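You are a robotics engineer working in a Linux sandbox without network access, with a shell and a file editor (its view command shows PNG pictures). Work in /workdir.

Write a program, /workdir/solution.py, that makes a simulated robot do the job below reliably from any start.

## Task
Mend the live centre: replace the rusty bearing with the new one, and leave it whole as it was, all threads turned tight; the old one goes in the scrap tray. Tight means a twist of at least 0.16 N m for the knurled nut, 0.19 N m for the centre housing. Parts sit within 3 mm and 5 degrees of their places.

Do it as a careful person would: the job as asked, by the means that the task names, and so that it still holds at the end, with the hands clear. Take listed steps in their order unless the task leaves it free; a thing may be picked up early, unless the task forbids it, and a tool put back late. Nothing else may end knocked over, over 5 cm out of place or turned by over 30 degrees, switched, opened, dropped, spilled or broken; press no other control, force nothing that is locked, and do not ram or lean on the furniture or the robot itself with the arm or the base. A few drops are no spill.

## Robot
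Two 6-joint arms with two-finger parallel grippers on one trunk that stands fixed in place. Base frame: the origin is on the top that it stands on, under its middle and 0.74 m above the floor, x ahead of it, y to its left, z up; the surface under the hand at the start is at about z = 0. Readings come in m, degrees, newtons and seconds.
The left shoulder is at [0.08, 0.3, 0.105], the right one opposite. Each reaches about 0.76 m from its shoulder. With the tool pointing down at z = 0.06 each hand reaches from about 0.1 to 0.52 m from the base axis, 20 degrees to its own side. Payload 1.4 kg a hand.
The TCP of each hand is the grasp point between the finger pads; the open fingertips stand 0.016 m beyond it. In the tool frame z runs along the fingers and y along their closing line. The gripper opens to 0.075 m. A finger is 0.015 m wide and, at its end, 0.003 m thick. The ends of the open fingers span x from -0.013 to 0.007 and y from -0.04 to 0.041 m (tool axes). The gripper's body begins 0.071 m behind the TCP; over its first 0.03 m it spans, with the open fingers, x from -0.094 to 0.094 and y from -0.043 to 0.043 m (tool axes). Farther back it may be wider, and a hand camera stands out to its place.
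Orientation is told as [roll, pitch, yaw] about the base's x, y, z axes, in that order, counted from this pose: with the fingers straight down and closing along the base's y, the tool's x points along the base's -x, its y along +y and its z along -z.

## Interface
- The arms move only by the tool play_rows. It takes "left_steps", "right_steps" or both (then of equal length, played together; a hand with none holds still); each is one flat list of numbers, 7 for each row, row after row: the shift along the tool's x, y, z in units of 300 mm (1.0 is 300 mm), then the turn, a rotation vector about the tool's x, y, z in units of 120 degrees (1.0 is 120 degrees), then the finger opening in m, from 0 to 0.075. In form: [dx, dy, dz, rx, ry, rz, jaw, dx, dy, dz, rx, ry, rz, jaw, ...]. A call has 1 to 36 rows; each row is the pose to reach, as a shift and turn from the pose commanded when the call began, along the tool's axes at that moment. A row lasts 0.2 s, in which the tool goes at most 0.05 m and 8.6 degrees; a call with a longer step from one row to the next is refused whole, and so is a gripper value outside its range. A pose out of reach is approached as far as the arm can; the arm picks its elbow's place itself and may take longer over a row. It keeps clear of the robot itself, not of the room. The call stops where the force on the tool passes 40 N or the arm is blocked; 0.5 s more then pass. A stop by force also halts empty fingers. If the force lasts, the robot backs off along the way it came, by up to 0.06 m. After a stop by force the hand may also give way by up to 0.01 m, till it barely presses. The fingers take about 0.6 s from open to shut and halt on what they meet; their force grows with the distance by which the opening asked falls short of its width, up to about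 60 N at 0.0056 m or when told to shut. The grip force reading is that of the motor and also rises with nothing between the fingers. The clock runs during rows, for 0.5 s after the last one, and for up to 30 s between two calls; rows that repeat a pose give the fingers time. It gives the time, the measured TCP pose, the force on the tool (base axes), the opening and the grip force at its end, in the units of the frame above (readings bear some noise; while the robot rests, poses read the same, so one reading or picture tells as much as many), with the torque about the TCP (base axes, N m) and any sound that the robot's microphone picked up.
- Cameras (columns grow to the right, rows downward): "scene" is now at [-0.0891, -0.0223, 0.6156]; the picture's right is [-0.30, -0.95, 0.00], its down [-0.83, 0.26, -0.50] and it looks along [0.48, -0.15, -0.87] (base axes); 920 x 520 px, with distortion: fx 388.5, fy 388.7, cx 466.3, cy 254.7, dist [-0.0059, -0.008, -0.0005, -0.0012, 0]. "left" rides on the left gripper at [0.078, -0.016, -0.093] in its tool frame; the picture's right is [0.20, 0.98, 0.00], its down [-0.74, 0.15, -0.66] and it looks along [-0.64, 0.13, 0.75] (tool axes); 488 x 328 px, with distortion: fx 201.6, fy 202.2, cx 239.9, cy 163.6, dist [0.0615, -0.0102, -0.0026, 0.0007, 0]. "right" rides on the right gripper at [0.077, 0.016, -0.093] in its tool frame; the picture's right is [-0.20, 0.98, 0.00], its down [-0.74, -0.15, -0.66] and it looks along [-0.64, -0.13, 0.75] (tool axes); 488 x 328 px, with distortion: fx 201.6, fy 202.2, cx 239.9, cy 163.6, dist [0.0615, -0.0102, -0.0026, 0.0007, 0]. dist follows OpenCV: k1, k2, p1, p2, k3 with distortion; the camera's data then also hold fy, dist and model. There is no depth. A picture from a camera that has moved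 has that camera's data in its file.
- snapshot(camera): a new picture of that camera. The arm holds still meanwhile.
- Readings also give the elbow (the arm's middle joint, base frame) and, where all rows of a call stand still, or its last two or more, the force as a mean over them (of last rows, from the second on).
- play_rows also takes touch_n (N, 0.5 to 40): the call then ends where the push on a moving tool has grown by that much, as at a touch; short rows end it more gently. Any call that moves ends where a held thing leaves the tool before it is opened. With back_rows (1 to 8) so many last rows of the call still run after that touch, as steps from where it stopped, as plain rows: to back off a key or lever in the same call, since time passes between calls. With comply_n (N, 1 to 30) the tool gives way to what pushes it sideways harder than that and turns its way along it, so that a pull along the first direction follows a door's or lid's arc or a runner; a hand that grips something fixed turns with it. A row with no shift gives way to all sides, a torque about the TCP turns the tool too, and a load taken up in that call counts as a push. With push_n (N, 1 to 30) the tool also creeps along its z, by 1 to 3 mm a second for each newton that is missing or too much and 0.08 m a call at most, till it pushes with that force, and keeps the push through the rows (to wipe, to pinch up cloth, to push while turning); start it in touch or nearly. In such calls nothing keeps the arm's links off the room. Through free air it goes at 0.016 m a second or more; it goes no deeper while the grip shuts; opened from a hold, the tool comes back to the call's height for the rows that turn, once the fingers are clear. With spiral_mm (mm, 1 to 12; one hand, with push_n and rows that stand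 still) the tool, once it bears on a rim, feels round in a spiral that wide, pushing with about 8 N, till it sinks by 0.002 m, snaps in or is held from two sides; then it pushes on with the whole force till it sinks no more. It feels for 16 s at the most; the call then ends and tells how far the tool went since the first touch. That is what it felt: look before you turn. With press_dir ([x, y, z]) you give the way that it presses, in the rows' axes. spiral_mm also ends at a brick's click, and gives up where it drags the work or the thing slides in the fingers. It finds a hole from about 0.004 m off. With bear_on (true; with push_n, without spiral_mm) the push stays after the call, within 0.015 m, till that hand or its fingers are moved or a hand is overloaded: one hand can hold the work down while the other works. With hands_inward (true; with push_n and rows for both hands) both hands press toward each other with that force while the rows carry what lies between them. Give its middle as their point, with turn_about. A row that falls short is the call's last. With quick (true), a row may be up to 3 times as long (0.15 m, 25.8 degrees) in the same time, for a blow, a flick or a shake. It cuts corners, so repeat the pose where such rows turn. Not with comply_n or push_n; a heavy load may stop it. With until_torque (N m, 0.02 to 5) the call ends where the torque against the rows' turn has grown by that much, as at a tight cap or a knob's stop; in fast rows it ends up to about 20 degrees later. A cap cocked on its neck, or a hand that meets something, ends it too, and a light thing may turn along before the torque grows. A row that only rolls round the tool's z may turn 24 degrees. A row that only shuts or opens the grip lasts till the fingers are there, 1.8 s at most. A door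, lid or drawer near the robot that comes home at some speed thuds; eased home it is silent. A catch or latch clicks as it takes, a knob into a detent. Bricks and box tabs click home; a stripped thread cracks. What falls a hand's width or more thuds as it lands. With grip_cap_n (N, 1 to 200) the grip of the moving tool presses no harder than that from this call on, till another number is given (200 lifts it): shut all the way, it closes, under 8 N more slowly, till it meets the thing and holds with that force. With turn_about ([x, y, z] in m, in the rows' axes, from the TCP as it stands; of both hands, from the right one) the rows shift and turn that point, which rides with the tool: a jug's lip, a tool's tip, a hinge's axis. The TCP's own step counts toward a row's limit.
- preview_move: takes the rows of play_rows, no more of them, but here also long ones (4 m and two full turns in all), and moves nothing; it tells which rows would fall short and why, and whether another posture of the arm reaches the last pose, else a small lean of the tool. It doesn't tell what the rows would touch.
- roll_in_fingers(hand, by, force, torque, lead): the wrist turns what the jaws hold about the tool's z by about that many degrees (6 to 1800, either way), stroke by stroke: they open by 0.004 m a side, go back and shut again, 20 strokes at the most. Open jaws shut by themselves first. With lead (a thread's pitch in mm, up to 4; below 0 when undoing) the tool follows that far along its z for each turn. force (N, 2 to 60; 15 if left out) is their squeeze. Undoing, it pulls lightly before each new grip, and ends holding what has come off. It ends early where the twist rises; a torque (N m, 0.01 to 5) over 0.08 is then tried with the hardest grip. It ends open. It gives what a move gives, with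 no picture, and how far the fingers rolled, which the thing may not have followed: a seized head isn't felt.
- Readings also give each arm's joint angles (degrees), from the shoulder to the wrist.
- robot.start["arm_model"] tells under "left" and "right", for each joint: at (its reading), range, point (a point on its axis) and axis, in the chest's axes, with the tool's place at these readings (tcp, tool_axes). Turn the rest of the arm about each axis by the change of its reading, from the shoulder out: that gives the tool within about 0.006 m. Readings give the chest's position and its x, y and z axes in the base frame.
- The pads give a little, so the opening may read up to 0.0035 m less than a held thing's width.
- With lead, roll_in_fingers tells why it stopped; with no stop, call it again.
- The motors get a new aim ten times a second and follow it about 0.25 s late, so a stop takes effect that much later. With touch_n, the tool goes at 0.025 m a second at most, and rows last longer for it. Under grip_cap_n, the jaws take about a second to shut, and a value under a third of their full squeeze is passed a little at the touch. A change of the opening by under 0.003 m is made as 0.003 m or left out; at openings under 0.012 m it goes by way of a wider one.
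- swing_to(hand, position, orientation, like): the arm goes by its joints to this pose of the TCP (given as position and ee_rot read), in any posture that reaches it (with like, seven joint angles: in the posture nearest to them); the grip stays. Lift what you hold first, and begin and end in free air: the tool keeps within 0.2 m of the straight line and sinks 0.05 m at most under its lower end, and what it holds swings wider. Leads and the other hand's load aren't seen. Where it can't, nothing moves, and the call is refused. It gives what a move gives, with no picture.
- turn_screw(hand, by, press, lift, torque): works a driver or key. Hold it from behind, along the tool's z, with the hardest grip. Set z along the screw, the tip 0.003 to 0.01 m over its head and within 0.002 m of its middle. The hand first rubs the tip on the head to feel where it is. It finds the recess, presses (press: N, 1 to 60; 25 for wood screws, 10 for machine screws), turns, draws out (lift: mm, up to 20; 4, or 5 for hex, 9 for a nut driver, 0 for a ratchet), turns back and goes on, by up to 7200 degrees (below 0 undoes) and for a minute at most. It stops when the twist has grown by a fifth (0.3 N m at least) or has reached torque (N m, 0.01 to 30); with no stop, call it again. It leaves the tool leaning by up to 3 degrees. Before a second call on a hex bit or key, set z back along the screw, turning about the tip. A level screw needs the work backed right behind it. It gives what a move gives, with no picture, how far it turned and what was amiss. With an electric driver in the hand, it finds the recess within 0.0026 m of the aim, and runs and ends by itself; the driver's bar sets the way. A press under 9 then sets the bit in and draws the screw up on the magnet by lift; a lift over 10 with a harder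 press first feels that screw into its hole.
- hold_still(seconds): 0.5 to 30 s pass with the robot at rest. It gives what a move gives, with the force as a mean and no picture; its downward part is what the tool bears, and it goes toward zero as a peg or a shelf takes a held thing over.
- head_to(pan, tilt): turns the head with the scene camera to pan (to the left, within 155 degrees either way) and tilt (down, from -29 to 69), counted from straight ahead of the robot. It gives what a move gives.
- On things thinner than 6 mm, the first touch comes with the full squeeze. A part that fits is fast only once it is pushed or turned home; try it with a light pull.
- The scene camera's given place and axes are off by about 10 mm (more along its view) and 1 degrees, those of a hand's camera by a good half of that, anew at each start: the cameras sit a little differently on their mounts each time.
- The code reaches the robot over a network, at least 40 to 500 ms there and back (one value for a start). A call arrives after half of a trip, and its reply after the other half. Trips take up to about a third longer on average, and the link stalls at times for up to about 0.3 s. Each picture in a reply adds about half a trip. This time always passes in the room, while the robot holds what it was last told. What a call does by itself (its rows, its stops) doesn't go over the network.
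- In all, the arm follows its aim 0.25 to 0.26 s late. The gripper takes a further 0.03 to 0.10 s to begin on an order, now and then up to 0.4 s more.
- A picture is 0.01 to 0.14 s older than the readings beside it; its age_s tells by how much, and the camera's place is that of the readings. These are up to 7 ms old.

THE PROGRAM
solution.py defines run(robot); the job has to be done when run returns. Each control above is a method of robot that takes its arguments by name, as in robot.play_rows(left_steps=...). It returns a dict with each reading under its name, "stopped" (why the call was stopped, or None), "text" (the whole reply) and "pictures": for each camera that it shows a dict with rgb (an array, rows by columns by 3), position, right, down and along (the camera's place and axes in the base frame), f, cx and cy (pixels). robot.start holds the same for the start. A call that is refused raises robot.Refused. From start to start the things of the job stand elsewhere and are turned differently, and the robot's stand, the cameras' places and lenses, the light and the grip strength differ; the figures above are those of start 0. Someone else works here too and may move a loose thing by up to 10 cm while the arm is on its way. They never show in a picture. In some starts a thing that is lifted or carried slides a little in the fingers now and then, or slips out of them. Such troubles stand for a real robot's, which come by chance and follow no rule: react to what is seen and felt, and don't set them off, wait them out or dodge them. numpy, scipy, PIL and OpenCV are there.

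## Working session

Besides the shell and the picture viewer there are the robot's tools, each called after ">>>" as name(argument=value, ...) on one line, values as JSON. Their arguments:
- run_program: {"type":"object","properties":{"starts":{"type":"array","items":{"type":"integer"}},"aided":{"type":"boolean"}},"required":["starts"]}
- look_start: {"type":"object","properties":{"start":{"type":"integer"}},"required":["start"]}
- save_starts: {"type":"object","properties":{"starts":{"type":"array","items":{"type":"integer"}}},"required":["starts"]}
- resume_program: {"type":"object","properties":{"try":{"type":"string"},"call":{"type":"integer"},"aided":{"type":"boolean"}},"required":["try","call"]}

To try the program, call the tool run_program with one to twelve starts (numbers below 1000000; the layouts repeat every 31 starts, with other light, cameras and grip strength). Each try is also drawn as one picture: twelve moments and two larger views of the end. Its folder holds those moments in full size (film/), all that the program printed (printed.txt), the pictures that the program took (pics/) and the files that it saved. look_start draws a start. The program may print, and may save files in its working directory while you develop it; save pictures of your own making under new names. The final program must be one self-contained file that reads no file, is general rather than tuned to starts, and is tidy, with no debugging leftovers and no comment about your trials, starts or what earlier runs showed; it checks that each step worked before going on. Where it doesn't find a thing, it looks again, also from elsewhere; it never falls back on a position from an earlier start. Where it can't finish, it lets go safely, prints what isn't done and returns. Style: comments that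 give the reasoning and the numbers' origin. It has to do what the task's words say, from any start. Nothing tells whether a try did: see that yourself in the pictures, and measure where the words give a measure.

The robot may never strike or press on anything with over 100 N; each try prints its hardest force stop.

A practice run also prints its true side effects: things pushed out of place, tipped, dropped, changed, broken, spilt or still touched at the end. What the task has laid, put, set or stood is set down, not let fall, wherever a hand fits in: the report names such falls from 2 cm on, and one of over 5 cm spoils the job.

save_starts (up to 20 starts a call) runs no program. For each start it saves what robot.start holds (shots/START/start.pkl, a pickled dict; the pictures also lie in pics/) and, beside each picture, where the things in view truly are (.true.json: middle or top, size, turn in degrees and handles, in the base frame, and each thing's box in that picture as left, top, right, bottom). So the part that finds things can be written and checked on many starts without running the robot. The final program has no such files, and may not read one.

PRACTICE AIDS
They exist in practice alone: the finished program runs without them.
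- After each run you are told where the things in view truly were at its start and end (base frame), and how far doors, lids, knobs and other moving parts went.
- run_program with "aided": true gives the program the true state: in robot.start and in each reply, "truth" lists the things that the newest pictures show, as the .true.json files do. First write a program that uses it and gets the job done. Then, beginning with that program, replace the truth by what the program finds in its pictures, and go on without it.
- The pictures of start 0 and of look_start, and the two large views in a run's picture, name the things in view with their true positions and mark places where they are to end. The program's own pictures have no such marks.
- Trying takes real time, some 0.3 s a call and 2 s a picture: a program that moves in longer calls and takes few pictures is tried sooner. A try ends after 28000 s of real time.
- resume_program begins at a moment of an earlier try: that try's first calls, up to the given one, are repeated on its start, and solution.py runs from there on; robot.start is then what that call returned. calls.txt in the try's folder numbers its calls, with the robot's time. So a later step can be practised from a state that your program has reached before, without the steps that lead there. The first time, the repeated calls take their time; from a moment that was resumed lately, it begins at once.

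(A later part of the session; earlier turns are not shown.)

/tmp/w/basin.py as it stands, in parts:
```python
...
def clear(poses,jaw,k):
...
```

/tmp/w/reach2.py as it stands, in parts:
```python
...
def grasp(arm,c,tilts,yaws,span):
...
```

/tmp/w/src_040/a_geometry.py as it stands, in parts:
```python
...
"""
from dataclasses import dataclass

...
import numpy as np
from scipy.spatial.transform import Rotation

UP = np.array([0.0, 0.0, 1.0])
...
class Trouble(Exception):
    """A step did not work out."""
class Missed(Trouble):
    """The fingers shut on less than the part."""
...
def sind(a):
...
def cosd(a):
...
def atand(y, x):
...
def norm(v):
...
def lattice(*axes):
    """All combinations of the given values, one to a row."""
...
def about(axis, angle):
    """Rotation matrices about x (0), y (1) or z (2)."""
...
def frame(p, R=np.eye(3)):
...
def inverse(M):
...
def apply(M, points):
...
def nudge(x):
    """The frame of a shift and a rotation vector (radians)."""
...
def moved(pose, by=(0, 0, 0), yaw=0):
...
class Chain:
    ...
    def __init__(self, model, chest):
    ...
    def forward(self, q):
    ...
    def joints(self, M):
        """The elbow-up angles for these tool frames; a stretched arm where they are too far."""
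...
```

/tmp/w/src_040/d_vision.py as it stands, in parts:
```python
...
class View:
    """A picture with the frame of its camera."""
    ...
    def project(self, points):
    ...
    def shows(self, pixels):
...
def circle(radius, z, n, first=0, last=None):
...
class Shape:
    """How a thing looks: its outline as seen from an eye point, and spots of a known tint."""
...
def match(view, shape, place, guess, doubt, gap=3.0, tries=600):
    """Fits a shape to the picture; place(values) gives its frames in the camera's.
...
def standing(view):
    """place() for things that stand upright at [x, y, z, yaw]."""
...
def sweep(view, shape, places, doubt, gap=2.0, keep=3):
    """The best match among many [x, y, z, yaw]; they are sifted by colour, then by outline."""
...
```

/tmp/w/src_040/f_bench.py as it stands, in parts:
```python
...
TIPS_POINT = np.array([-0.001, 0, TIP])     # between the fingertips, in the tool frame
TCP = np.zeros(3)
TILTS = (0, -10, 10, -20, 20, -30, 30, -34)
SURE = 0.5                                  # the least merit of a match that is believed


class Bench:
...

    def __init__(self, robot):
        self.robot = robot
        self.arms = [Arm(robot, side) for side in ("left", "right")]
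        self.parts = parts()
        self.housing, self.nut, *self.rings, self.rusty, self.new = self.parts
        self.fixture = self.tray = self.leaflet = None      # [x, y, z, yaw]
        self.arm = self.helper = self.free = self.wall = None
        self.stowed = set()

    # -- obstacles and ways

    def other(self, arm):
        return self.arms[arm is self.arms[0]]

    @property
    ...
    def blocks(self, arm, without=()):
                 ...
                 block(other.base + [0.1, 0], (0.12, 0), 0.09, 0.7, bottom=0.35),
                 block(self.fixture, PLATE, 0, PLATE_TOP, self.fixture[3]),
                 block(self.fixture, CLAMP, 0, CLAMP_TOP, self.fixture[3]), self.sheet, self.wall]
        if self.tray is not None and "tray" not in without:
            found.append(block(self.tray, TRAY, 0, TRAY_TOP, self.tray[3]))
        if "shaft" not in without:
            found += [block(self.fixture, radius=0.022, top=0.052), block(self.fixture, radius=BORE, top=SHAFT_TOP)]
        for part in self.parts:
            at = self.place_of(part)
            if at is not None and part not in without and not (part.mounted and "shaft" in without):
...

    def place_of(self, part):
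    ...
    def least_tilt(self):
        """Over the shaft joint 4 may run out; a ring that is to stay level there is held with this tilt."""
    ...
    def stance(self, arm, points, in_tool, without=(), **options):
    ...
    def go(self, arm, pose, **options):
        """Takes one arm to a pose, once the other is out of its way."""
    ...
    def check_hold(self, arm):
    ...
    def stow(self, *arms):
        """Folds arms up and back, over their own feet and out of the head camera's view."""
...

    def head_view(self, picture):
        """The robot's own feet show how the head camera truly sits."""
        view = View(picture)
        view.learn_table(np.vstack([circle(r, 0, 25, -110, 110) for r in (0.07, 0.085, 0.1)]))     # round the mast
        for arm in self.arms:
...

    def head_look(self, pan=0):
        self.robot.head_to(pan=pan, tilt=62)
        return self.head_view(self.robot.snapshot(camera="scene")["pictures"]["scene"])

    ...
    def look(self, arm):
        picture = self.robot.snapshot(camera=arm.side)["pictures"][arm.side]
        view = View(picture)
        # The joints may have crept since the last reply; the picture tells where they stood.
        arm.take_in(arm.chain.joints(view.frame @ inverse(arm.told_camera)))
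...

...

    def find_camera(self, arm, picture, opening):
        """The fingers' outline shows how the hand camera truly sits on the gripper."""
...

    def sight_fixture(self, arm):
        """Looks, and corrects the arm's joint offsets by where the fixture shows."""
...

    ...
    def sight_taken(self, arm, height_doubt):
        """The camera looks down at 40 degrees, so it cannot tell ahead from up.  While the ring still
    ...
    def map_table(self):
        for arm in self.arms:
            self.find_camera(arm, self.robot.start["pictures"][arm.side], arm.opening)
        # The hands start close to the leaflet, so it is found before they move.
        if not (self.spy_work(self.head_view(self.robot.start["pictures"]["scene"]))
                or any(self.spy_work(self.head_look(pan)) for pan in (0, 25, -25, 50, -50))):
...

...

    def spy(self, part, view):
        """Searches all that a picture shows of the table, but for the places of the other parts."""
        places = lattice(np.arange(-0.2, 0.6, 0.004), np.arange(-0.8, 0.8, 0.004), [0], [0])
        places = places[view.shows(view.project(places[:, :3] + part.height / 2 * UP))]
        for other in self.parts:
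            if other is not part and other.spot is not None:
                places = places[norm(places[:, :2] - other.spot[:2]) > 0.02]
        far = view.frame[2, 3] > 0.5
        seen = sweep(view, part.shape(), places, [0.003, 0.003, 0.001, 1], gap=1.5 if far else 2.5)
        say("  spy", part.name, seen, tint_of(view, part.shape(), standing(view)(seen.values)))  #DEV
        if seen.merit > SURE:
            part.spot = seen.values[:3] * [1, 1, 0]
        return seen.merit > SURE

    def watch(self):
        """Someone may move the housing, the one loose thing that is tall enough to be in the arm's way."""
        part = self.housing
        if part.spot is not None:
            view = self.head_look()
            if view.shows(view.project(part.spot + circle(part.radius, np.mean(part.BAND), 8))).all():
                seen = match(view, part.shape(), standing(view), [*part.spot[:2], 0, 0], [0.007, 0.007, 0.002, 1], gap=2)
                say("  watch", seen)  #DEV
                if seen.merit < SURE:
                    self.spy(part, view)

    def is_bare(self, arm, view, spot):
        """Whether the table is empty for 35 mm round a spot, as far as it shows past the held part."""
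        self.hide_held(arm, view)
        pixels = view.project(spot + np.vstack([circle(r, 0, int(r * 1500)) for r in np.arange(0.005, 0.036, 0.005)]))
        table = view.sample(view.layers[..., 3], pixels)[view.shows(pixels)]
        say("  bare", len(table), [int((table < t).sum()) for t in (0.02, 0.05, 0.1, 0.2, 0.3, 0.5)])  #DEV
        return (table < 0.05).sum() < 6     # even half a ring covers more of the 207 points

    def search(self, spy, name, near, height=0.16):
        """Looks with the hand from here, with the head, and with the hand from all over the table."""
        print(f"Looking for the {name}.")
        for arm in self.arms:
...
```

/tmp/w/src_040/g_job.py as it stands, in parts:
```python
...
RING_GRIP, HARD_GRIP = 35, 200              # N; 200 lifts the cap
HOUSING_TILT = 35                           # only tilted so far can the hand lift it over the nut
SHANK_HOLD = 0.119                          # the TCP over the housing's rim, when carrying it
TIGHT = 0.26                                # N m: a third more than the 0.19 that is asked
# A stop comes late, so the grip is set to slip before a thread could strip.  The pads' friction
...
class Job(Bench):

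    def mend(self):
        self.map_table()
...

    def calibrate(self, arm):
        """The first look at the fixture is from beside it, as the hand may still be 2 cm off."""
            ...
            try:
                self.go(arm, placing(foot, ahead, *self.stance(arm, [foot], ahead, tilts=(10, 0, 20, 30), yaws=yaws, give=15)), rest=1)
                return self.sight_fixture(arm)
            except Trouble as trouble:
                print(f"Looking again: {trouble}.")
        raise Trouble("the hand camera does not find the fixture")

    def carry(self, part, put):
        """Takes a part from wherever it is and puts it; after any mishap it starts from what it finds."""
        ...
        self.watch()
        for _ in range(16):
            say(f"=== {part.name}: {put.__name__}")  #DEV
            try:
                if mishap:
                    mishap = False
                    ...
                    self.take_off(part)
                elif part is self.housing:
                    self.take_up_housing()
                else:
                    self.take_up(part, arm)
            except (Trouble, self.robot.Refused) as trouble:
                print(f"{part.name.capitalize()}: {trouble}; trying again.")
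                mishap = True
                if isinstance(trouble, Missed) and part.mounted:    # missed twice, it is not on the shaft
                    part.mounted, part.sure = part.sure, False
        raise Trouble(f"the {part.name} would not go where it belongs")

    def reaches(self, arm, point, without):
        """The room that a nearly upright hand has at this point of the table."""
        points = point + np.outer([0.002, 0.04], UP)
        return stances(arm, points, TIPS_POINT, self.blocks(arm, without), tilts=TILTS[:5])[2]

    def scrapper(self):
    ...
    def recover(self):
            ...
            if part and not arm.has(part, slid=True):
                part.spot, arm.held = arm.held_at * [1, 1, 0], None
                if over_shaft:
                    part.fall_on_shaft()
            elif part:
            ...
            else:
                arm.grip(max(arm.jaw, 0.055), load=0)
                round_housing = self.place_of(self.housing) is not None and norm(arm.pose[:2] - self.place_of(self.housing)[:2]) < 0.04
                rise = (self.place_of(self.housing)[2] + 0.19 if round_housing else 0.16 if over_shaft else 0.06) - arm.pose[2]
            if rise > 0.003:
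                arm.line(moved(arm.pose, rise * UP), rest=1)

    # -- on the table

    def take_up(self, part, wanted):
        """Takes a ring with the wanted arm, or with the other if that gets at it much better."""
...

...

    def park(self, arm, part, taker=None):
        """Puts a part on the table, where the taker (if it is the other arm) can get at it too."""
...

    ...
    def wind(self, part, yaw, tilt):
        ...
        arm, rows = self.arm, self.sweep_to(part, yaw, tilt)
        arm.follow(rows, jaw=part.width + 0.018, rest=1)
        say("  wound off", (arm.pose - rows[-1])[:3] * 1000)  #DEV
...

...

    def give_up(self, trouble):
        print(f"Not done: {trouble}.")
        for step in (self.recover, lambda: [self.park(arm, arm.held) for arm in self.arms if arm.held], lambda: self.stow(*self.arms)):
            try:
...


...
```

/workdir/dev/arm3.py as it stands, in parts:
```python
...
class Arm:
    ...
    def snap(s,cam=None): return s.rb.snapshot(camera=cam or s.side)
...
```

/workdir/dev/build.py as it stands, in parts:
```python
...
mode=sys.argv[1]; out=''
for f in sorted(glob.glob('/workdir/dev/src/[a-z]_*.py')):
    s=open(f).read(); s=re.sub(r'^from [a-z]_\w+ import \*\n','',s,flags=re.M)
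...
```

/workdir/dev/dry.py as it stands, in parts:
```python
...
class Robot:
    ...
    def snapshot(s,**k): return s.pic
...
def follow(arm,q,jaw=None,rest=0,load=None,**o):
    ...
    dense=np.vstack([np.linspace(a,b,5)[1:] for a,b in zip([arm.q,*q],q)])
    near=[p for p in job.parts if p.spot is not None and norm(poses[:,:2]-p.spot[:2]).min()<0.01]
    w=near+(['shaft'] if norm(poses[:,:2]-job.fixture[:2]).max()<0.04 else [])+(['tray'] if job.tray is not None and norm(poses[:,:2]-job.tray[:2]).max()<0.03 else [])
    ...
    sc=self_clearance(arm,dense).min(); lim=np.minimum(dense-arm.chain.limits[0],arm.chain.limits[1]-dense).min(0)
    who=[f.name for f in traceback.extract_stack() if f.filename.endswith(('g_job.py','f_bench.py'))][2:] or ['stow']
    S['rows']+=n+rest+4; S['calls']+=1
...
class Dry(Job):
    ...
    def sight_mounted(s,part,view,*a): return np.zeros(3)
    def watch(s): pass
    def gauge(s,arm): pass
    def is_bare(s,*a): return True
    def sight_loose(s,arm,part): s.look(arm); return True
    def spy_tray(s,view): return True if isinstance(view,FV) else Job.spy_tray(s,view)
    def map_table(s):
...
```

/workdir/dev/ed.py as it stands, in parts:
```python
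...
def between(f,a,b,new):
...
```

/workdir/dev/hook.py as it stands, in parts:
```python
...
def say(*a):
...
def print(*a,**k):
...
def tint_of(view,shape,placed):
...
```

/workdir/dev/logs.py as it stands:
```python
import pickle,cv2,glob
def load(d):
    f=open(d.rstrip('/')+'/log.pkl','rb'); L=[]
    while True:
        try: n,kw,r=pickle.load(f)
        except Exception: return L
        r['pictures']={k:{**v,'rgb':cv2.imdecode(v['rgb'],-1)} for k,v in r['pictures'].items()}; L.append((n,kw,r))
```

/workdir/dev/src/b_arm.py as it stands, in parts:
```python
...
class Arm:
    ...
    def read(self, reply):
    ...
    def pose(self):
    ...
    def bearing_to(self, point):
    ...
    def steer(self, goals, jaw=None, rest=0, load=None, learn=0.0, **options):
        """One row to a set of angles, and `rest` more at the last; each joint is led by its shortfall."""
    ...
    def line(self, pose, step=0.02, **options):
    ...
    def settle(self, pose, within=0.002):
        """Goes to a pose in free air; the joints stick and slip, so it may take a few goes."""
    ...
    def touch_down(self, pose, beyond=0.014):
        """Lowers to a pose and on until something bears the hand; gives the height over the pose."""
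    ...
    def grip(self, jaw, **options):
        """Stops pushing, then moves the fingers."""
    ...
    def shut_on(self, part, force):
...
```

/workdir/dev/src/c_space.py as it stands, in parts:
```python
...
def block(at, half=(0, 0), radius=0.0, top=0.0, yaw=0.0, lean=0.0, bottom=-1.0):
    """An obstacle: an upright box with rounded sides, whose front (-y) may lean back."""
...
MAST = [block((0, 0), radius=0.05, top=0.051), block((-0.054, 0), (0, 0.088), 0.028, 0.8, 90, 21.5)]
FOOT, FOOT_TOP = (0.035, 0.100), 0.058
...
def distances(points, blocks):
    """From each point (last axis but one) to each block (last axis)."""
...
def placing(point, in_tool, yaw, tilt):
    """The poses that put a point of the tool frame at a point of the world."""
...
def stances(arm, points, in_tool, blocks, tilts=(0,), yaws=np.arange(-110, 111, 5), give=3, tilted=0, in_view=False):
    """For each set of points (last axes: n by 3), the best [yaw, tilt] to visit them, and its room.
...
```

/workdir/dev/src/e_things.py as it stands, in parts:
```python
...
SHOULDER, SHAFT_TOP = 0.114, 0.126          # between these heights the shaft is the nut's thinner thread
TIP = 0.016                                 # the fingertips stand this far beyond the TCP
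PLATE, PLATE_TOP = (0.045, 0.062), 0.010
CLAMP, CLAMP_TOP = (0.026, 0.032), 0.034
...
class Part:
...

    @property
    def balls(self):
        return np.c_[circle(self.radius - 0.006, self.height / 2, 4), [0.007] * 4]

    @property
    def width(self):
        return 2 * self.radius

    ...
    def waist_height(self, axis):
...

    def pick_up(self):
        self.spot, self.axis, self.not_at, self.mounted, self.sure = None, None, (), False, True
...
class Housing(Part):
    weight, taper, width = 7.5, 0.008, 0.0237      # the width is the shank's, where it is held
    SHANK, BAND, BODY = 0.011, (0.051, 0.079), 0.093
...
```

```bash
cd /workdir; cp -r dev/src /tmp/w/src_041pre; python3 - <<'EOF'
import sys; sys.path.insert(0,'/workdir/dev'); from ed import *
F='f_bench.py'
sub(F,'''TILTS = (0, -10, 10, -20, 20, -30, 30, -34)
SURE = 0.5                                  # the least merit of a match that is believed
''','''TILTS = (0, -10, 10, -20, 20, -30, 30, -34, 40, 46)     # beyond these the gripper's body meets the table
# The merit that a match needs: as a rule; where any lie is allowed, which makes chance fits likelier;
# and to rule out that a fallen part leans on something.
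SURE, SURE_TUMBLED, SURE_FLAT = 0.5, 0.62, 0.8
''')
sub(F,'''                 block(self.fixture, PLATE, 0, PLATE_TOP, self.fixture[3]),
                 block(self.fixture, CLAMP, 0, CLAMP_TOP, self.fixture[3]), self.sheet, self.wall]
        if self.tray is not None and "tray" not in without:
            found.append(block(self.tray, TRAY, 0, TRAY_TOP, self.tray[3]))
''','''                 block(self.fixture, CLAMP, 0, CLAMP_TOP, self.fixture[3]), self.sheet, self.wall]
        if "plate" not in without:
            found.append(block(self.fixture, PLATE, 0, PLATE_TOP, self.fixture[3]))
        if self.tray is not None and "tray" not in without:
            found += [block(self.tray[:3] + (TRAY[k % 2] - 0.003) * out, (0, TRAY[1 - k % 2] - 0.003), 0.003, TRAY_TOP, self.tray[3] + 90 * k)
                      for k, out in enumerate(circle(1, 0, 4, self.tray[3]))]      # its four walls
''')
between(F,'''    def find_camera(self, arm, picture, opening):''','''    def sight_fixture(self, arm):''','''    def find_camera(self, arm, view):
        """The fingers' outline shows how the hand camera truly sits on the gripper."""
        edges = fingers_outline(arm.opening)
        fingers = match(view, Shape(lambda eye: edges), lambda x: inverse(arm.told_camera @ nudge(x)), np.zeros(6),
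                        [0.004, 0.004, 0.008, 0.008, 0.008, 0.008], gap=4, tries=3000)
        say("  fingers", arm.side, fingers)  #DEV
        if fingers.outline >= arm.camera_share:
            arm.camera, arm.camera_share = arm.told_camera @ nudge(fingers.values), fingers.outline

''')
sub(F,'''            self.find_camera(arm, self.robot.start["pictures"][arm.side], arm.opening)
''','''            view = View(self.robot.start["pictures"][arm.side])
            arm.told_camera, arm.table = inverse(arm.chain.forward(arm.q)) @ view.frame, np.median(view.tints, (0, 1))
            self.find_camera(arm, view)
''')
between(F,'''    def spy(self, part, view):''','''    def watch(self):''','''    def spy(self, part, view):
        """Searches all that a picture shows of the table, but for the places of the other parts."""
        places = lattice(np.arange(-0.2, 0.6, 0.0035), np.arange(-0.8, 0.8, 0.0035), [0])
        places = places[view.shows(view.project(places + min(part.waist, part.radius) * UP))]
        for spot in [*part.not_at, *(other.spot for other in self.parts if other is not part and other.spot is not None)]:
            places = places[norm(places[:, :2] - spot[:2]) > 0.016]
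        if not len(places):
            return False
        gap = 1.5 if view.frame[2, 3] > 0.5 else 2.5        # the head sees things smaller
        seen = sweep(view, part.shape(), places @ np.eye(3, 4), [0.003, 0.003, 0.001, 1], gap)
        say("  spy", part.name, seen, tint_of(view, part.shape(), standing(view)(seen.values)))  #DEV
        if seen.merit < SURE_FLAT and self.spy_tumbled(part, view, places, gap, max(SURE_TUMBLED, seen.merit + 0.1)):
            return True
        if seen.merit > SURE:
            part.spot, part.axis = seen.values[:3], None
        return seen.merit > SURE

    def spy_tumbled(self, part, view, places, gap, least):
        """Looks for a part in any lie, near enough to be made out, and not behind something else."""
        eye = view.frame[:3, 3]
        places = places[(norm(places - eye) < 2 * eye[2] + 0.1) & (KDTree(np.r_[self.free, [self.fixture[:3]]]).query(places)[0] < 0.09)]
        rays = places[:, None] + 0.008 * UP + (eye - places)[:, None] * np.minimum(np.arange(0, 0.2, 0.02) / eye[2], 1)[:, None]
        hiding = [*MAST, self.sheet, self.wall, *(block(arm.base, FOOT, 0, 0.01) for arm in self.arms), block(self.fixture, radius=0.022, top=0.052),
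                  *(b for other in self.parts if other is not part and self.place_of(other) is not None for b in other.blocks(self.place_of(other)))]
        places = places[distances(rays, hiding).min((1, 2)) > 0]
        if len(places) < 10:
            return False
        seen = rummage(view, part, places, gap)
        axis = part.lying(seen.values)[:3, 2]
        say("  rummage", part.name, seen, "lean", round(np.degrees(np.arccos(abs(axis[2])))))  #DEV
        if seen.merit > least:
            part.spot = np.r_[seen.values[:2], max(seen.values[2], 0)]
            part.axis = None if abs(axis[2]) > cosd(15) and part.spot[2] < 0.003 else axis     # the fit is good to so much
        return seen.merit > least

''')
sub(F,'''        if part.spot is not None:
            view = self.head_look()
''','''        if part.spot is not None and part.axis is None:
            view = self.head_look()
''')
sub('a_geometry.py','''from scipy.spatial.transform import Rotation''','''from scipy.spatial import KDTree
from scipy.spatial.transform import Rotation''')

G='g_job.py'
between(G,'''    def mend(self):''','''    def calibrate(self, arm):''','''    def __init__(self, robot):
        super().__init__(robot)
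        self.steps = [*((part, self.park) for part in (self.housing, self.nut, *self.rings)), (self.rusty, self.scrap),
                      *((part, self.mount) for part in (self.new, *self.rings[::-1], self.nut, self.housing))]

    def mend(self):
        self.map_table()
        self.calibrate(self.arm)
        while self.steps:
            self.carry(*self.steps[0])
            del self.steps[0]
        self.stow(*self.arms)

''')
sub(G,'''yaws=yaws, give=15)), rest=1)
                return self.sight_fixture(arm)
''','''yaws=yaws, give=15)), rest=1)
                if arm.camera_share < 0.85:     # the fingers stood before something dark at the start
                    self.find_camera(arm, self.look(arm))
                return self.sight_fixture(arm)
''')
sub(G,'''        for _ in range(16):
            say(f"=== {part.name}: {put.__name__}")  #DEV
            try:
''','''        for _ in range(30):
            say(f"=== {part.name}: {put.__name__}")  #DEV
            for arm in self.arms:
                arm.span = arm.SPAN
            try:
''')
sub(G,'''                elif part is self.housing:
                    self.take_up_housing()
                else:
                    self.take_up(part, arm)
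''','''                elif part.spot is None:
                    self.find(part, self.arm.pose)
                elif part is self.housing and part.axis is None:
                    self.take_up_housing(arm, part)
                else:
                    self.take_up(arm, part)
''')
sub(G,'''                if isinstance(trouble, Missed) and part.mounted:    # missed twice, it is not on the shaft
                    part.mounted, part.sure = part.sure, False
''','''                if isinstance(trouble, Missed) or part.spot is not None:    # missed twice, it is not on the shaft
                    part.mounted, part.sure = part.mounted and part.sure, False
''')
sub(G,'''    def reaches(self, arm, point, without):
        """The room that a nearly upright hand has at this point of the table."""
        points = point + np.outer([0.002, 0.04], UP)
        return stances(arm, points, TIPS_POINT, self.blocks(arm, without), tilts=TILTS[:5])[2]
''','''    def reaches(self, arm, point, without, tilts=TILTS[:5]):
        """The room that the hand has at this point of the table; as a rule, a nearly upright hand."""
        points = point[..., None, :] + np.outer([0.002, 0.04], UP)
        return stances(arm, points, TIPS_POINT, self.blocks(arm, without), tilts=tilts)[..., 2]
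''')
sub(G,'''                part.spot, arm.held = arm.held_at * [1, 1, 0], None
                if over_shaft:
''','''                arm.held, part.sure = None, False
                if over_shaft:
''')
between(G,'''                arm.grip(max(arm.jaw, 0.055), load=0)
''','''            if rise > 0.003:''','''                housing = self.place_of(self.housing)
                round_housing = housing is not None and norm(arm.pose[:2] - housing[:2]) < 0.04
                arm.grip(max(arm.jaw, 0.055 if over_shaft or round_housing else arm.opening + 0.012), load=0)
                rise = (0.19 if housing is None else housing[2] + 0.19 if round_housing else 0.16 if over_shaft else 0.06) - arm.pose[2]
''')
between(G,'''    def take_up(self, part, wanted):''','''    def park(self, arm, part, taker=None):''','''    def take_up(self, wanted, part):
        """Goes for a loose part with the wanted arm, or with the other if that gets at it much better."""
        def access(arm):
            arm.span = part.width + 0.018
            return max(min(self.reaches(arm, part.spot, [part, "plate"]), 0.008), min(self.reaches(arm, part.spot, [part, "plate"], TILTS), 0.004))

        arm = max((wanted, self.other(wanted)), key=access)
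        if not arm.calibrated:
            with suppress(Trouble):         # the look at the part makes up for most of the arm's error
                self.calibrate(arm)
        if part is self.housing:
            self.stand_up(arm, part)
        elif part.axis is not None:
            self.lay_flat(arm, part)
        elif self.reaches(arm, part.spot, [part], TILTS) < 0.006:
            self.draw_out(arm, part)
        else:
            self.take_up_ring(arm, part)

    def take_up_ring(self, arm, part):
        tilts = np.add(TILTS, self.least_tilt() if arm is self.arm else 0)
        yaw, tilt = self.stance(arm, part.spot + np.outer([0.002, 0.03], UP), TIPS_POINT, [part], tilts=tilts, in_view=True)
        if not self.look_from(arm, part, placing(part.spot + 0.03 * UP, TIPS_POINT, yaw, tilt)):
            return
        # The fingertips go down onto the table, so that they take the ring by its whole height.
        corner = TIP_HALF * abs(sind(tilt))
        low = placing(part.spot + corner * UP, TIPS_POINT, yaw, tilt)
        arm.settle(moved(low, 0.008 * UP), within=0.0025)
        if arm.touch_down(low) > 0.007:
            raise Trouble("a finger came down on something")
        touched = arm.aim is not None       # else the robot stopped it short
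        table = apply(arm.tool, TIPS_POINT[None])[0, 2] - 0.002 - corner
        self.take(arm, part, np.r_[part.spot[:2], table] if touched else part.spot)
        self.sight_taken(arm, 0.0004 if touched else 0.002)
        arm.line(moved(arm.pose, 0.03 * UP))
        self.check_hold(arm)

    def look_from(self, arm, part, pose):
        """Goes over a loose part with the fingers ready for it; tells whether it lies as was thought."""
        self.go(arm, pose, jaw=arm.span, rest=1)
        return self.sight_loose(arm, part)

    def sight_loose(self, arm, part):
        """Finds a part under the hand; tells whether it is near enough to take from here."""
        view, spot, axis = self.look(arm), part.spot, part.axis
        seen = match(view, part.shape(), standing(view), [*spot[:2], 0, 0], [0.007, 0.007, 0.0015, 1], gap=3, tries=1000)
        say("  loose", part.name, seen, "off", (seen.values[:3] - spot) * 1000, tint_of(view, part.shape(), standing(view)(seen.values)))  #DEV
        if seen.merit > (SURE if part.sure and axis is None else SURE_FLAT):
            part.spot, part.axis = seen.values[:3], None
        elif not self.spy(part, view):
            part.spot, part.axis, part.not_at = None, None, (*part.not_at, spot)
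            self.find(part, spot)
            return False
        return norm(part.spot[:2] - spot[:2]) < 0.012 and (part.axis is None) == (axis is None)

    def find(self, part, near):
        """Searches the table for a part; if it is not there, it may have fallen onto the shaft."""
        try:
            self.search(lambda view: self.spy(part, view), part.name, near, 0.25 if part is self.housing else 0.16)
        except Trouble:
            part.fall_on_shaft()
            raise

    def draw_out(self, arm, part):
        """Hooks a corner of the shut fingertips into a ring that lies too close to something, and draws it clear."""
        shifts, arm.span = circle(0.04, 0, 12), 0.0
        ways = part.spot + shifts[:, None] * np.array([[0.2], [0.5], [1]]) + 0.001 * UP
        room = distances(ways, self.blocks(arm, [part])).min(-1)
        shift = shifts[np.argmax(room[:, -1] + 2 * room.min(1) + self.reaches(arm, part.spot + shifts, [part]).clip(max=0.015))]
        top = part.spot + part.height * UP
        yaw, tilt = self.stance(arm, [top, top + shift, top + 0.025 * UP], TIPS_POINT, [part], tilts=(-30, 30, -22, 22, 40), in_view=True)
        corner = TIPS_POINT + [TIP_HALF * np.sign(tilt), 0, 0]
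        if self.look_from(arm, part, placing(top + 0.025 * UP, corner, yaw, tilt)):
            low = placing(part.spot + (part.height - 0.004) * UP, corner, yaw, tilt)
            arm.settle(moved(low, 0.009 * UP))
            arm.line(low, step=0.004, rest=1)
            arm.line(moved(low, shift), step=0.01)
            arm.line(moved(arm.pose, 0.03 * UP))
            part.spot = part.spot + shift

    def lay_flat(self, arm, part):
        """Takes a ring that leans or stands on its edge across its level diameter, and puts it where it falls flat."""
        def askew(yaw):                     # of the closing line to that diameter, as a sine
            return np.abs(about(2, yaw)[..., 1] @ part.axis)

        def tips(over):
            return part.spot + (max(part.waist_height(part.axis) - 0.006, 0.003) + over) * UP

        yaws = np.arange(-110, 111, 5)
        yaws = yaws[askew(arm.bearing_to(part.spot) + yaws) < 0.15]
        # Taken with a tilt, it can be turned farther toward level.
        yaw, tilt = self.stance(arm, [tips(0), tips(0.04)], TIPS_POINT, [part, "plate"], tilts=(-15, *TILTS), yaws=yaws, in_view=True)
        if self.look_from(arm, part, placing(tips(0.04), TIPS_POINT, yaw, tilt)) and askew(yaw) < 0.35:
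            arm.settle(placing(tips(0.02), TIPS_POINT, yaw, tilt), 0.003)
            arm.settle(placing(tips(0), TIPS_POINT, yaw, tilt))
            lean = atand(-about(2, yaw)[:, 0] @ part.axis, part.axis[2])
            R = about(2, yaw) @ about(1, (tilt - lean + 84) % 180 - 84 - tilt)     # either face may count as its top
            self.take(arm, part, part.spot + part.waist_height(part.axis) * UP - part.waist * R[:, 2], R)
            arm.line(moved(arm.pose, 0.04 * UP))
            self.check_hold(arm)
            self.park(arm, part)
            part.sure = False

    def stand_up(self, arm, part):
        """Lifts the lying housing by the end of its shank, so lightly held that it swings upright between the pads."""
        def way():                          # of that grip, as the housing rears up on its rim
            along = part.axis * [1, 1, 0] / norm(part.axis[:2])
            rise = np.linspace(0, 90, 10)[:, None]
            return part.spot - part.waist * along + (0.138 * cosd(rise) - part.radius * sind(rise)) * along + (0.138 * sind(rise) + part.radius * cosd(rise)) * UP

        def askew(yaw):
            return np.abs(about(2, yaw)[..., 1] @ part.axis)

        yaws = np.arange(-120, 121, 4)
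        yaws = yaws[askew(arm.bearing_to(way()[0]) + yaws) < 0.1]
        yaw, tilt = self.stance(arm, way()[::3], TCP, [part], tilts=TILTS[:7], yaws=yaws, give=12)
        if self.look_from(arm, part, np.r_[part.spot + 0.17 * UP, yaw, tilt]) and askew(yaw) < 0.2:
            poses = placing(way(), TCP, yaw, tilt)
            arm.line(moved(poses[0], 0.04 * UP), jaw=0.06)
            arm.settle(poses[0])
            arm.grip(0.0, grip_cap_n=30)
            if abs(arm.opening - 2 * part.SHANK) > 0.004:
                raise Missed("the fingers are not round its shank")
            arm.steer(arm.joints(poses[1:]), load=part.weight / 2, rest=2)
            arm.line(moved(poses[-1], 0.012 * UP), load=part.weight, rest=3)    # hanging free, it comes plumb
            arm.line(poses[-1], step=0.004, load=0, rest=2)
            part.spot, part.axis, part.sure = arm.pose[:3] * [1, 1, 0], None, False
            arm.grip(0.06)
            arm.line(moved(arm.pose, 0.055 * UP))

    def take_up_housing(self, arm, part):
        way = part.spot + np.outer([SHANK_HOLD, SHANK_HOLD + 0.06, part.height + 0.035], UP)
        yaw, tilt = self.stance(arm, way, TCP, [part], tilts=(HOUSING_TILT,), tilted=[0, 0, -20], give=10)
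        arm.span = 0.06
        if not self.look_from(arm, part, placing(way[2], TCP, yaw, tilt - 20)):     # less tilted, the camera sees all of it
            return
        part.sure = True
        for _ in range(2):
            arm.settle(placing(part.spot + SHANK_HOLD * UP, TCP, yaw, tilt))
            if not self.sight_loose(arm, part):
                raise Trouble("it is not between the fingers")
            if norm(arm.pose[:2] - part.spot[:2]) < 0.0025:
                break
        self.take(arm, part, part.spot)
        arm.line(moved(arm.pose, 0.04 * UP), step=0.012, load=part.weight, rest=1)
        self.check_hold(arm)

    def take(self, arm, part, at, R=None):
        """Shuts the fingers on a part that stands at that place, or leans there with these axes."""
        arm.shut_on(part, HARD_GRIP if part is self.housing else RING_GRIP)
        arm.grasp = inverse(arm.tool) @ frame(at, about(2, arm.pose[3]) if R is None else R)
        arm.grasp[1, 3] = 0                 # the fingers centre it
        arm.held, arm.taken, arm.pinch, arm.at_shaft = part, arm.grasp, arm.opening, part.mounted
        part.pick_up()

''')
between(G,'''    def give_up(self, trouble):''','''        for step in (self.recover''','''    def give_up(self, trouble):
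        print(f"Stopped: {trouble}. Not done:", ", ".join(f"{put.__name__} the {part.name}" for part, put in self.steps) or "folding the arms")
''')
sub('a_geometry.py','''from dataclasses import dataclass''','''from contextlib import suppress
from dataclasses import dataclass''')
sub('e_things.py','''TIP = 0.016                                 # the fingertips stand this far beyond the TCP''','''TIP, TIP_HALF = 0.016, 0.006                # the fingertips stand this far beyond the TCP, and are twice that wide''')
EOF
python3 dev/build.py dev; grep -n "take_up\|self.find(" dev/src/*.py dev/*.py | grep -v "^dev/[ex][0-9]"
```

```text
2111 lines
dev/src/g_job.py:68:                    self.find(part, self.arm.pose)
dev/src/g_job.py:70:                    self.take_up_housing(arm, part)
dev/src/g_job.py:72:                    self.take_up(arm, part)
dev/src/g_job.py:118:    def take_up(self, wanted, part):
dev/src/g_job.py:135:            self.take_up_ring(arm, part)
dev/src/g_job.py:137:    def take_up_ring(self, arm, part):
dev/src/g_job.py:169:            self.find(part, spot)
dev/src/g_job.py:248:    def take_up_housing(self, arm, part):
dev/inject.py:19:        try: job.take_up(part,arm)
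```

```bash
cd /workdir; python3 - <<'EOF'
import sys; sys.path.insert(0,'/workdir/dev'); from ed import *
F='f_bench.py'; G='g_job.py'; E='e_things.py'
sub(E,'''TIP, TIP_HALF = 0.016, 0.006                # the fingertips stand this far beyond the TCP, and are twice that wide''','''TIP = 0.016                                 # the fingertips stand this far beyond the TCP
TIP_HALF = 0.006                            # half their width''')
sub(E,'''    @property
    def waist(self):''','''    @property
    def gape(self):                         # the opening for going round it
        return self.width + 0.018

    @property
    def waist(self):''')
sub(E,'''    weight, taper, width = 7.5, 0.008, 0.0237      # the width is the shank's, where it is held''','''    weight, taper, width, gape = 7.5, 0.008, 0.0237, 0.06       # the width is the shank's, where it is held''')
sub(F,'''    def head_view(self, picture):
        """The robot's own feet show how the head camera truly sits."""
        view = View(picture)
''','''    def snap(self, camera):
        return View(self.robot.snapshot(camera=camera)["pictures"][camera])

    def head_view(self, view):
        """The robot's own feet show how the head camera truly sits."""
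''')
sub(F,'''self.head_view(self.robot.snapshot(camera="scene")["pictures"]["scene"])''','''self.head_view(self.snap("scene"))''')
sub(F,'''self.head_view(self.robot.start["pictures"]["scene"])''','''self.head_view(View(self.robot.start["pictures"]["scene"]))''')
sub(F,'''        picture = self.robot.snapshot(camera=arm.side)["pictures"][arm.side]
        view = View(picture)
''','''        view = self.snap(arm.side)
''')
sub(G,'''self.find_camera(arm, self.look(arm))''','''self.find_camera(arm, self.snap(arm.side))''')
sub(G,'''                arm.span = arm.SPAN
''','''                arm.span = arm.SPAN if part.spot is None else part.gape
''')
sub(G,'''            arm.span = part.width + 0.018
''','')
sub(G,'''        arm.span = 0.06
''','')
sub(G,'''            self.find(part, spot)
            return False
''','''            return False
''')
sub(G,'''self.find(part, self.arm.pose)''','''self.find(part)''')
sub(G,'''    def find(self, part, near):''','''    def find(self, part):''')
sub(G,'''part.name, near, 0.25 if''','''part.name, self.arm.pose, 0.25 if''')
sub(G,'''            low = placing(part.spot + (part.height - 0.004) * UP, corner, yaw, tilt)
            arm.settle(moved(low, 0.009 * UP))
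            arm.line(low, step=0.004, rest=1)
            arm.line(moved(low, shift), step=0.01)
''','''            low = placing(part.spot + (part.height - 0.003) * UP, corner, yaw, tilt)
            arm.settle(moved(low, 0.008 * UP))
            arm.touch_down(low, 0.01)
            arm.line(moved(arm.pose, shift - 0.002 * UP), step=0.01)
''')
between(G,'''    def stand_up(self, arm, part):''','''    def take_up_housing(self, arm, part):''','''    def stand_up(self, arm, part):
        """Lifts the lying housing by the end of its shank, so lightly held that it swings upright between the pads."""
        def shank(z):
            return (part.spot + (SHANK_END - part.waist) * part.axis) * [1, 1, 0] + z * UP

        way = [shank(part.radius), shank(SHANK_END + 0.05)]
        yaw, tilt = self.stance(arm, way, TCP, [part], tilts=TILTS[:7], yaws=self.yaws_across(arm, part, way[0]), give=12)
        if self.look_from(arm, part, np.r_[part.spot + 0.17 * UP, yaw, tilt]) and part.askew(yaw) < 0.25:
            arm.line(np.r_[shank(0.07), yaw, tilt])
            arm.settle(np.r_[shank(part.radius), yaw, tilt])
            arm.grip(0.0, grip_cap_n=30)
            if abs(arm.opening - 2 * part.SHANK) > 0.004:
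                raise Missed("the fingers are not round its shank")
            stands = np.r_[shank(SHANK_END), yaw, tilt]
            arm.line(moved(stands, 0.015 * UP), step=0.01, load=part.weight, rest=3)    # hanging free, it comes plumb
            arm.line(moved(stands, 0.004 * UP), step=0.004, load=0, rest=2)
            part.spot, part.axis, part.sure = stands[:3] * [1, 1, 0], None, False
            arm.grip(part.gape)
            arm.line(moved(arm.pose, 0.055 * UP))

''')
sub(G,'''        def askew(yaw):                     # of the closing line to that diameter, as a sine
            return np.abs(about(2, yaw)[..., 1] @ part.axis)

''','')
sub(G,'''        yaws = np.arange(-110, 111, 5)
        yaws = yaws[askew(arm.bearing_to(part.spot) + yaws) < 0.15]
        # Taken with a tilt, it can be turned farther toward level.
        yaw, tilt = self.stance(arm, [tips(0), tips(0.04)], TIPS_POINT, [part, "plate"], tilts=(-15, *TILTS), yaws=yaws, in_view=True)
        if self.look_from(arm, part, placing(tips(0.04), TIPS_POINT, yaw, tilt)) and askew(yaw) < 0.35:
''','''        # Taken with a tilt, it can be turned farther toward level.
        yaw, tilt = self.stance(arm, [tips(0), tips(0.04)], TIPS_POINT, [part, "plate"], tilts=(-15, *TILTS),
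                                yaws=self.yaws_across(arm, part, part.spot), in_view=True)
        if self.look_from(arm, part, placing(tips(0.04), TIPS_POINT, yaw, tilt)) and part.askew(yaw) < 0.35:
''')
sub(G,'''    def lay_flat(self, arm, part):''','''    def yaws_across(self, arm, part, point):
        """The yaws, counted from the arm's line to that point, at which the fingers close square to a part's axis."""
        yaws = np.arange(-115, 116, 5)
        return yaws[part.askew(arm.bearing_to(point) + yaws) < 0.13]

    def lay_flat(self, arm, part):''')
sub(E,'''    def pick_up(self):''','''    def askew(self, yaw):
        """The share of its axis that lies along the closing line of a hand with this yaw."""
        return np.abs(about(2, yaw)[..., 1] @ self.axis)

    def pick_up(self):''')
sub(G,'''TIGHT = 0.26 ''','''SHANK_END = 0.138                           # and when standing it up
TIGHT = 0.26 ''')
sub(G,'''        arm.follow(rows, jaw=part.width + 0.018, rest=1)''','''        arm.follow(rows, jaw=part.width + 0.018, rest=1)''')
s=open('/workdir/dev/dry.py').read()
s=s.replace("    def watch(s): pass\n","    def watch(s): pass\n    def find_camera(s,arm,view): arm.camera_share=1; arm.camera=arm.told_camera\n    def draw_out(s,arm,part):\n        b=part.spot; Job.draw_out(s,arm,part); print('    draw_out',part.name,arm.side,b,part.spot)\n")
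s=s.replace("norm(poses[:,:2]-p.spot[:2]).min()<0.01]","norm(poses[:,:2]-p.spot[:2]).min()<0.018]")
open('/workdir/dev/dry.py','w').write(s)
EOF
python3 dev/build.py dev; (python3 dev/dry.py $(seq 0 15) > /tmp/w/dryA.txt 2>&1 & python3 dev/dry.py $(seq 16 30) > /tmp/w/dryB.txt 2>&1; wait); cat /tmp/w/dryA.txt /tmp/w/dryB.txt | cut -c1-230
```

```text
2113 lines
0 right ok t~633 calls 325 looks 39 cpu 16 swing {'cen': (-65, 60, 8), 'knu': (-115, 115, 0)} hous 30 [('cen', 'r', 120, -675), ('rus', 'r', 150, -490)]
1 left ok t~605 calls 319 looks 39 cpu 15 swing {'cen': (-65, 65, 8), 'knu': (-125, 125, 0)} hous 22 [('cen', 'l', 180, 510), ('rus', 'l', 204, -142)]
2 right ok t~592 calls 295 looks 39 cpu 14 swing {'cen': (-115, 115, 0), 'knu': (-125, 125, 0)} hous 22 [('cen', 'r', 135, -585), ('rus', 'r', 200, -441)]
3 left ok t~606 calls 309 looks 42 cpu 16 swing {'cen': (-120, 125, 0), 'knu': (-120, 125, 0)} hous 43 [('cen', 'l', 255, 405), ('rus', 'l', 90, 75), ('rus', 'r', 201, -240)]
    draw_out new bearing right [ 0.03 -0.18  0.  ] [ 0.03 -0.14  0.  ]
4 right ok t~595 calls 309 looks 40 cpu 15 swing {'cen': (-90, 90, 0), 'knu': (-125, 125, 0)} hous 20 [('cen', 'r', 240, -480), ('rus', 'r', 451, -381)]
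       new bearing:mount take_up/take_up_ring/look_from/go/travel room 3 (start 3) ball 9 block 0 self 0 lim j4 3.5
5 right ok t~634 calls 334 looks 39 cpu 15 swing {'cen': (-60, 60, 8), 'knu': (-110, 110, 0)} hous 19 [('cen', 'r', 375, -525), ('rus', 'r', 201, -542)]
6 right ok t~593 calls 304 looks 39 cpu 15 swing {'cen': (-90, 90, 0), 'knu': (-125, 125, 0)} hous 20 [('cen', 'r', 345, -570), ('rus', 'r', 452, -383)]
7 right ok t~587 calls 304 looks 39 cpu 15 swing {'cen': (-90, 90, 0), 'knu': (-125, 125, 0)} hous 20 [('cen', 'r', 240, -480), ('rus', 'r', 452, -382)]
       new bearing:mount take_up/take_up_ring room 1 (start 13) ball 1 block 9 self 10 lim j4 23.9
       new bearing:mount take_up/take_up_ring room -0 (start 0) ball 1 block 9 self 5 lim j3 25.2
       new bearing:mount take_up/take_up_ring/take room -0 (start -0) ball 1 block 9 self 5 lim j3 25.2
       new bearing:mount take_up/take_up_ring room -0 (start -0) ball 1 block 9 self 7 lim j4 23.2
8 left ok t~604 calls 309 looks 42 cpu 15 swing {'cen': (-120, 125, 0), 'knu': (-120, 125, 0)} hous 20 [('cen', 'l', 240, 420), ('rus', 'l', 180, -90), ('rus', 'r', 202, -240)]
9 right ok t~611 calls 308 looks 41 cpu 17 swing {'cen': (-120, 120, 0), 'knu': (-120, 120, 0)} hous 26 [('cen', 'r', 165, -540), ('rus', 'r', 207, -390), ('new', 'r', 270, 45)]
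10 right ok t~632 calls 325 looks 39 cpu 17 swing {'cen': (-65, 60, 8), 'knu': (-115, 115, 0)} hous 36 [('cen', 'r', 300, -600), ('rus', 'r', 148, -489)]
11 right ok t~626 calls 328 looks 39 cpu 15 swing {'cen': (-60, 60, 8), 'knu': (-115, 115, 0)} hous 27 [('cen', 'r', 330, -420), ('rus', 'r', 153, -491)]
12 right ok t~597 calls 310 looks 39 cpu 15 swing {'cen': (-80, 75, 8), 'knu': (-125, 125, 0)} hous 23 [('cen', 'r', 120, -645), ('rus', 'r', 200, -491)]
13 right ok t~631 calls 334 looks 39 cpu 16 swing {'cen': (-60, 60, 8), 'knu': (-110, 110, 0)} hous 19 [('cen', 'r', 375, -525), ('rus', 'r', 199, -540)]
14 left ok t~605 calls 309 looks 42 cpu 16 swing {'cen': (-120, 125, 0), 'knu': (-120, 125, 0)} hous 29 [('cen', 'l', 225, 435), ('rus', 'l', 60, -90), ('rus', 'r', 201, -240)]
15 right ok t~596 calls 307 looks 39 cpu 16 swing {'cen': (-85, 80, 0), 'knu': (-125, 125, 0)} hous 25 [('cen', 'r', 315, -525), ('rus', 'r', 136, -458)]
       new bearing:mount take_up/take_up_ring room 4 (start 4) ball 20 block 9 self 71 lim j4 5.3
16 right ok t~599 calls 298 looks 39 cpu 16 swing {'cen': (-120, 120, 0), 'knu': (-120, 120, 0)} hous 22 [('cen', 'r', 180, -555), ('rus', 'r', 200, -390)]
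        survey/stow/travel room 4 (start 4) ball 8 block 7 self 71 lim j4 7.2
17 right ok t~630 calls 328 looks 39 cpu 16 swing {'cen': (-60, 60, 8), 'knu': (-115, 115, 0)} hous 20 [('cen', 'r', 330, -540), ('rus', 'r', 153, -490)]
18 right ok t~601 calls 298 looks 39 cpu 14 swing {'cen': (-120, 120, 0), 'knu': (-120, 120, 0)} hous 25 [('cen', 'r', 165, -540), ('rus', 'r', 203, -391)]
        survey/stow/travel room -11 (start -11) ball 7 block 7 self 72 lim j4 2.6
19 right ok t~596 calls 304 looks 39 cpu 14 swing {'cen': (-90, 90, 0), 'knu': (-125, 125, 0)} hous 25 [('cen', 'r', 330, -570), ('rus', 'r', 452, -382)]
        survey/stow/travel room -4 (start -4) ball 16 block 7 self 54 lim j4 2.4
20 left ok t~619 calls 329 looks 41 cpu 16 swing {'cen': (-65, 65, 8), 'knu': (-125, 125, 0)} hous 43 [('cen', 'l', 195, 465), ('rus', 'l', 203, -141), ('new', 'l', 210, 15)]
21 left ok t~611 calls 309 looks 42 cpu 17 swing {'cen': (-120, 125, 0), 'knu': (-120, 125, 0)} hous 22 [('cen', 'l', 165, 495), ('rus', 'l', 180, -90), ('rus', 'r', 201, -241)]
22 left ok t~610 calls 319 looks 39 cpu 18 swing {'cen': (-65, 65, 8), 'knu': (-125, 125, 0)} hous 24 [('cen', 'l', 135, 600), ('rus', 'l', 200, -141)]
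23 right ok t~619 calls 325 looks 39 cpu 17 swing {'cen': (-65, 60, 8), 'knu': (-115, 115, 0)} hous 20 [('cen', 'r', 330, -480), ('rus', 'r', 149, -490)]
24 right ok t~612 calls 308 looks 42 cpu 16 swing {'cen': (-115, 115, 0), 'knu': (-125, 125, 0)} hous 62 [('cen', 'r', 165, -615), ('rus', 'r', 200, -441), ('new', 'l', 120, 105)]
25 right ok t~586 calls 295 looks 39 cpu 15 swing {'cen': (-115, 115, 0), 'knu': (-125, 125, 0)} hous 28 [('cen', 'r', 135, -585), ('rus', 'r', 205, -442)]
26 left ok t~610 calls 309 looks 42 cpu 15 swing {'cen': (-120, 125, 0), 'knu': (-120, 125, 0)} hous 67 [('cen', 'l', 225, 435), ('rus', 'l', 255, -15), ('rus', 'r', 201, -240)]
27 right ok t~577 calls 292 looks 39 cpu 15 swing {'cen': (-120, 120, 0), 'knu': (-125, 125, 0)} hous 27 [('cen', 'r', 135, -600), ('rus', 'r', 199, -440)]
28 left ok t~612 calls 309 looks 42 cpu 16 swing {'cen': (-120, 125, 0), 'knu': (-120, 125, 0)} hous 22 [('cen', 'l', 180, 480), ('rus', 'l', 180, -90), ('rus', 'r', 201, -241)]
29 right ok t~586 calls 295 looks 39 cpu 15 swing {'cen': (-115, 115, 0), 'knu': (-125, 125, 0)} hous 19 [('cen', 'r', 390, -480), ('rus', 'r', 200, -441)]
30 right ok t~587 calls 295 looks 39 cpu 15 swing {'cen': (-115, 115, 0), 'knu': (-125, 125, 0)} hous 33 [('cen', 'r', -90, -135), ('rus', 'r', 381, -312)]
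```

```bash
cd /workdir; for k in 7 9 20 15 24; do python3 dev/dry.py -v $k 2>&1 | awk '/=== new bearing/{p=1} /=== brass spacer: mount/{p=0} p' | head -14; python3 -c "
import json,glob
for t in json.load(open(glob.glob('/workdir/shots/$k/pics/*scene*.true.json')[0]))['things'] if 0 else []: pass
"; grep -h "T new bearing" runs/*_start$k/out.txt | head -1; echo; done; ls shots/7 shots/7/pics
```

```text
=== new bearing: mount
  stance yaw_rel -90 tilt 0 room 2
=== new bearing: mount
  stance yaw_rel 0 tilt -0 room 16
  plumb miss [-1.088 -0.866] over 9.0
  plumb miss [-0.014 -0.013] over 9.2
  dipped to [  0.508   0.308 -10.118]
  stage 0.098 residual [0. 0. 0.]
  stage 0.078 residual [0. 0. 0.]
  stage 0.058 residual [0. 0. 0.]
  stage 0.052 residual [-0. -0.  0.]
=== new bearing: mount
        T new bearing [0.144, -0.199, 0.006] tilt 0 z [0.0, 0.011]

=== new bearing: mount
  stance yaw_rel -45 tilt 0 room 26
  stance yaw_rel 55 tilt -10 room 22
=== new bearing: mount
  stance yaw_rel 20 tilt 0 room 25
=== new bearing: mount
  stance yaw_rel 0 tilt 0 room 16
  plumb miss [-0.614 -0.854] over 9.0
  plumb miss [-0.005 -0.009] over 9.1
  dipped to [  0.335   0.319 -10.066]
  stage 0.098 residual [-0. -0. -0.]
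  stage 0.078 residual [-0. -0.  0.]
  stage 0.058 residual [ 0. -0.  0.]
  stage 0.052 residual [-0. -0. -0.]
        T new bearing [0.135, 0.129, 0.006] tilt 0 z [0.0, 0.011]

=== new bearing: mount
  stance yaw_rel -10 tilt -15 room 31
  stance yaw_rel -30 tilt 0 room 28
=== new bearing: mount
  stance yaw_rel -25 tilt 0 room 29
=== new bearing: mount
  stance yaw_rel 5 tilt 0 room 16
  plumb miss [-1.426  1.075] over 9.0
  plumb miss [-0.028  0.023] over 9.2
  dipped to [  0.63   -0.428 -10.197]
  stage 0.098 residual [-0.  0. -0.]
  stage 0.078 residual [-0.  0. -0.]
  stage 0.058 residual [0. 0. 0.]
  stage 0.052 residual [ 0. -0. -0.]
        T new bearing [0.302, 0.153, 0.006] tilt 0 z [0.0, 0.011]

=== new bearing: mount
  stance yaw_rel 0 tilt -20 room 12
=== new bearing: mount
  stance yaw_rel 75 tilt -20 room 16
  plumb miss [-0.208 -2.359] over 8.9
  plumb miss [-0.002 -0.056] over 9.5
  dipped to [  0.162   0.601 -10.153]
  stage 0.098 residual [0. 0. 0.]
  stage 0.078 residual [-0. -0.  0.]
  stage 0.058 residual [ 0. -0. -0.]
  stage 0.052 residual [-0. -0.  0.]
=== new bearing: mount
        T new bearing [0.174, -0.03, 0.006] tilt 0 z [0.0, 0.011]

=== new bearing: mount
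  stance yaw_rel 0 tilt 10 room 77
  stance yaw_rel 55 tilt 0 room 32
=== new bearing: mount
  stance yaw_rel -10 tilt -0 room 28
=== new bearing: mount
  stance yaw_rel -30 tilt 0 room 27
=== new bearing: mount
  stance yaw_rel 0 tilt -0 room 16
  plumb miss [-0.814 -0.955] over 9.0
  plumb miss [-0.009 -0.013] over 9.2
  dipped to [  0.409   0.351 -10.096]
  stage 0.098 residual [-0. -0. -0.]
  stage 0.078 residual [ 0.  0. -0.]
        T new bearing [0.238, 0.222, 0.006] tilt 0 z [0.0, 0.011]

shots/7:
pics
start.pkl

shots/7/pics:
000_left.json
000_left.png
000_left.true.json
000_right.json
000_right.png
000_right.true.json
000_scene.json
000_scene.png
000_scene.true.json
```

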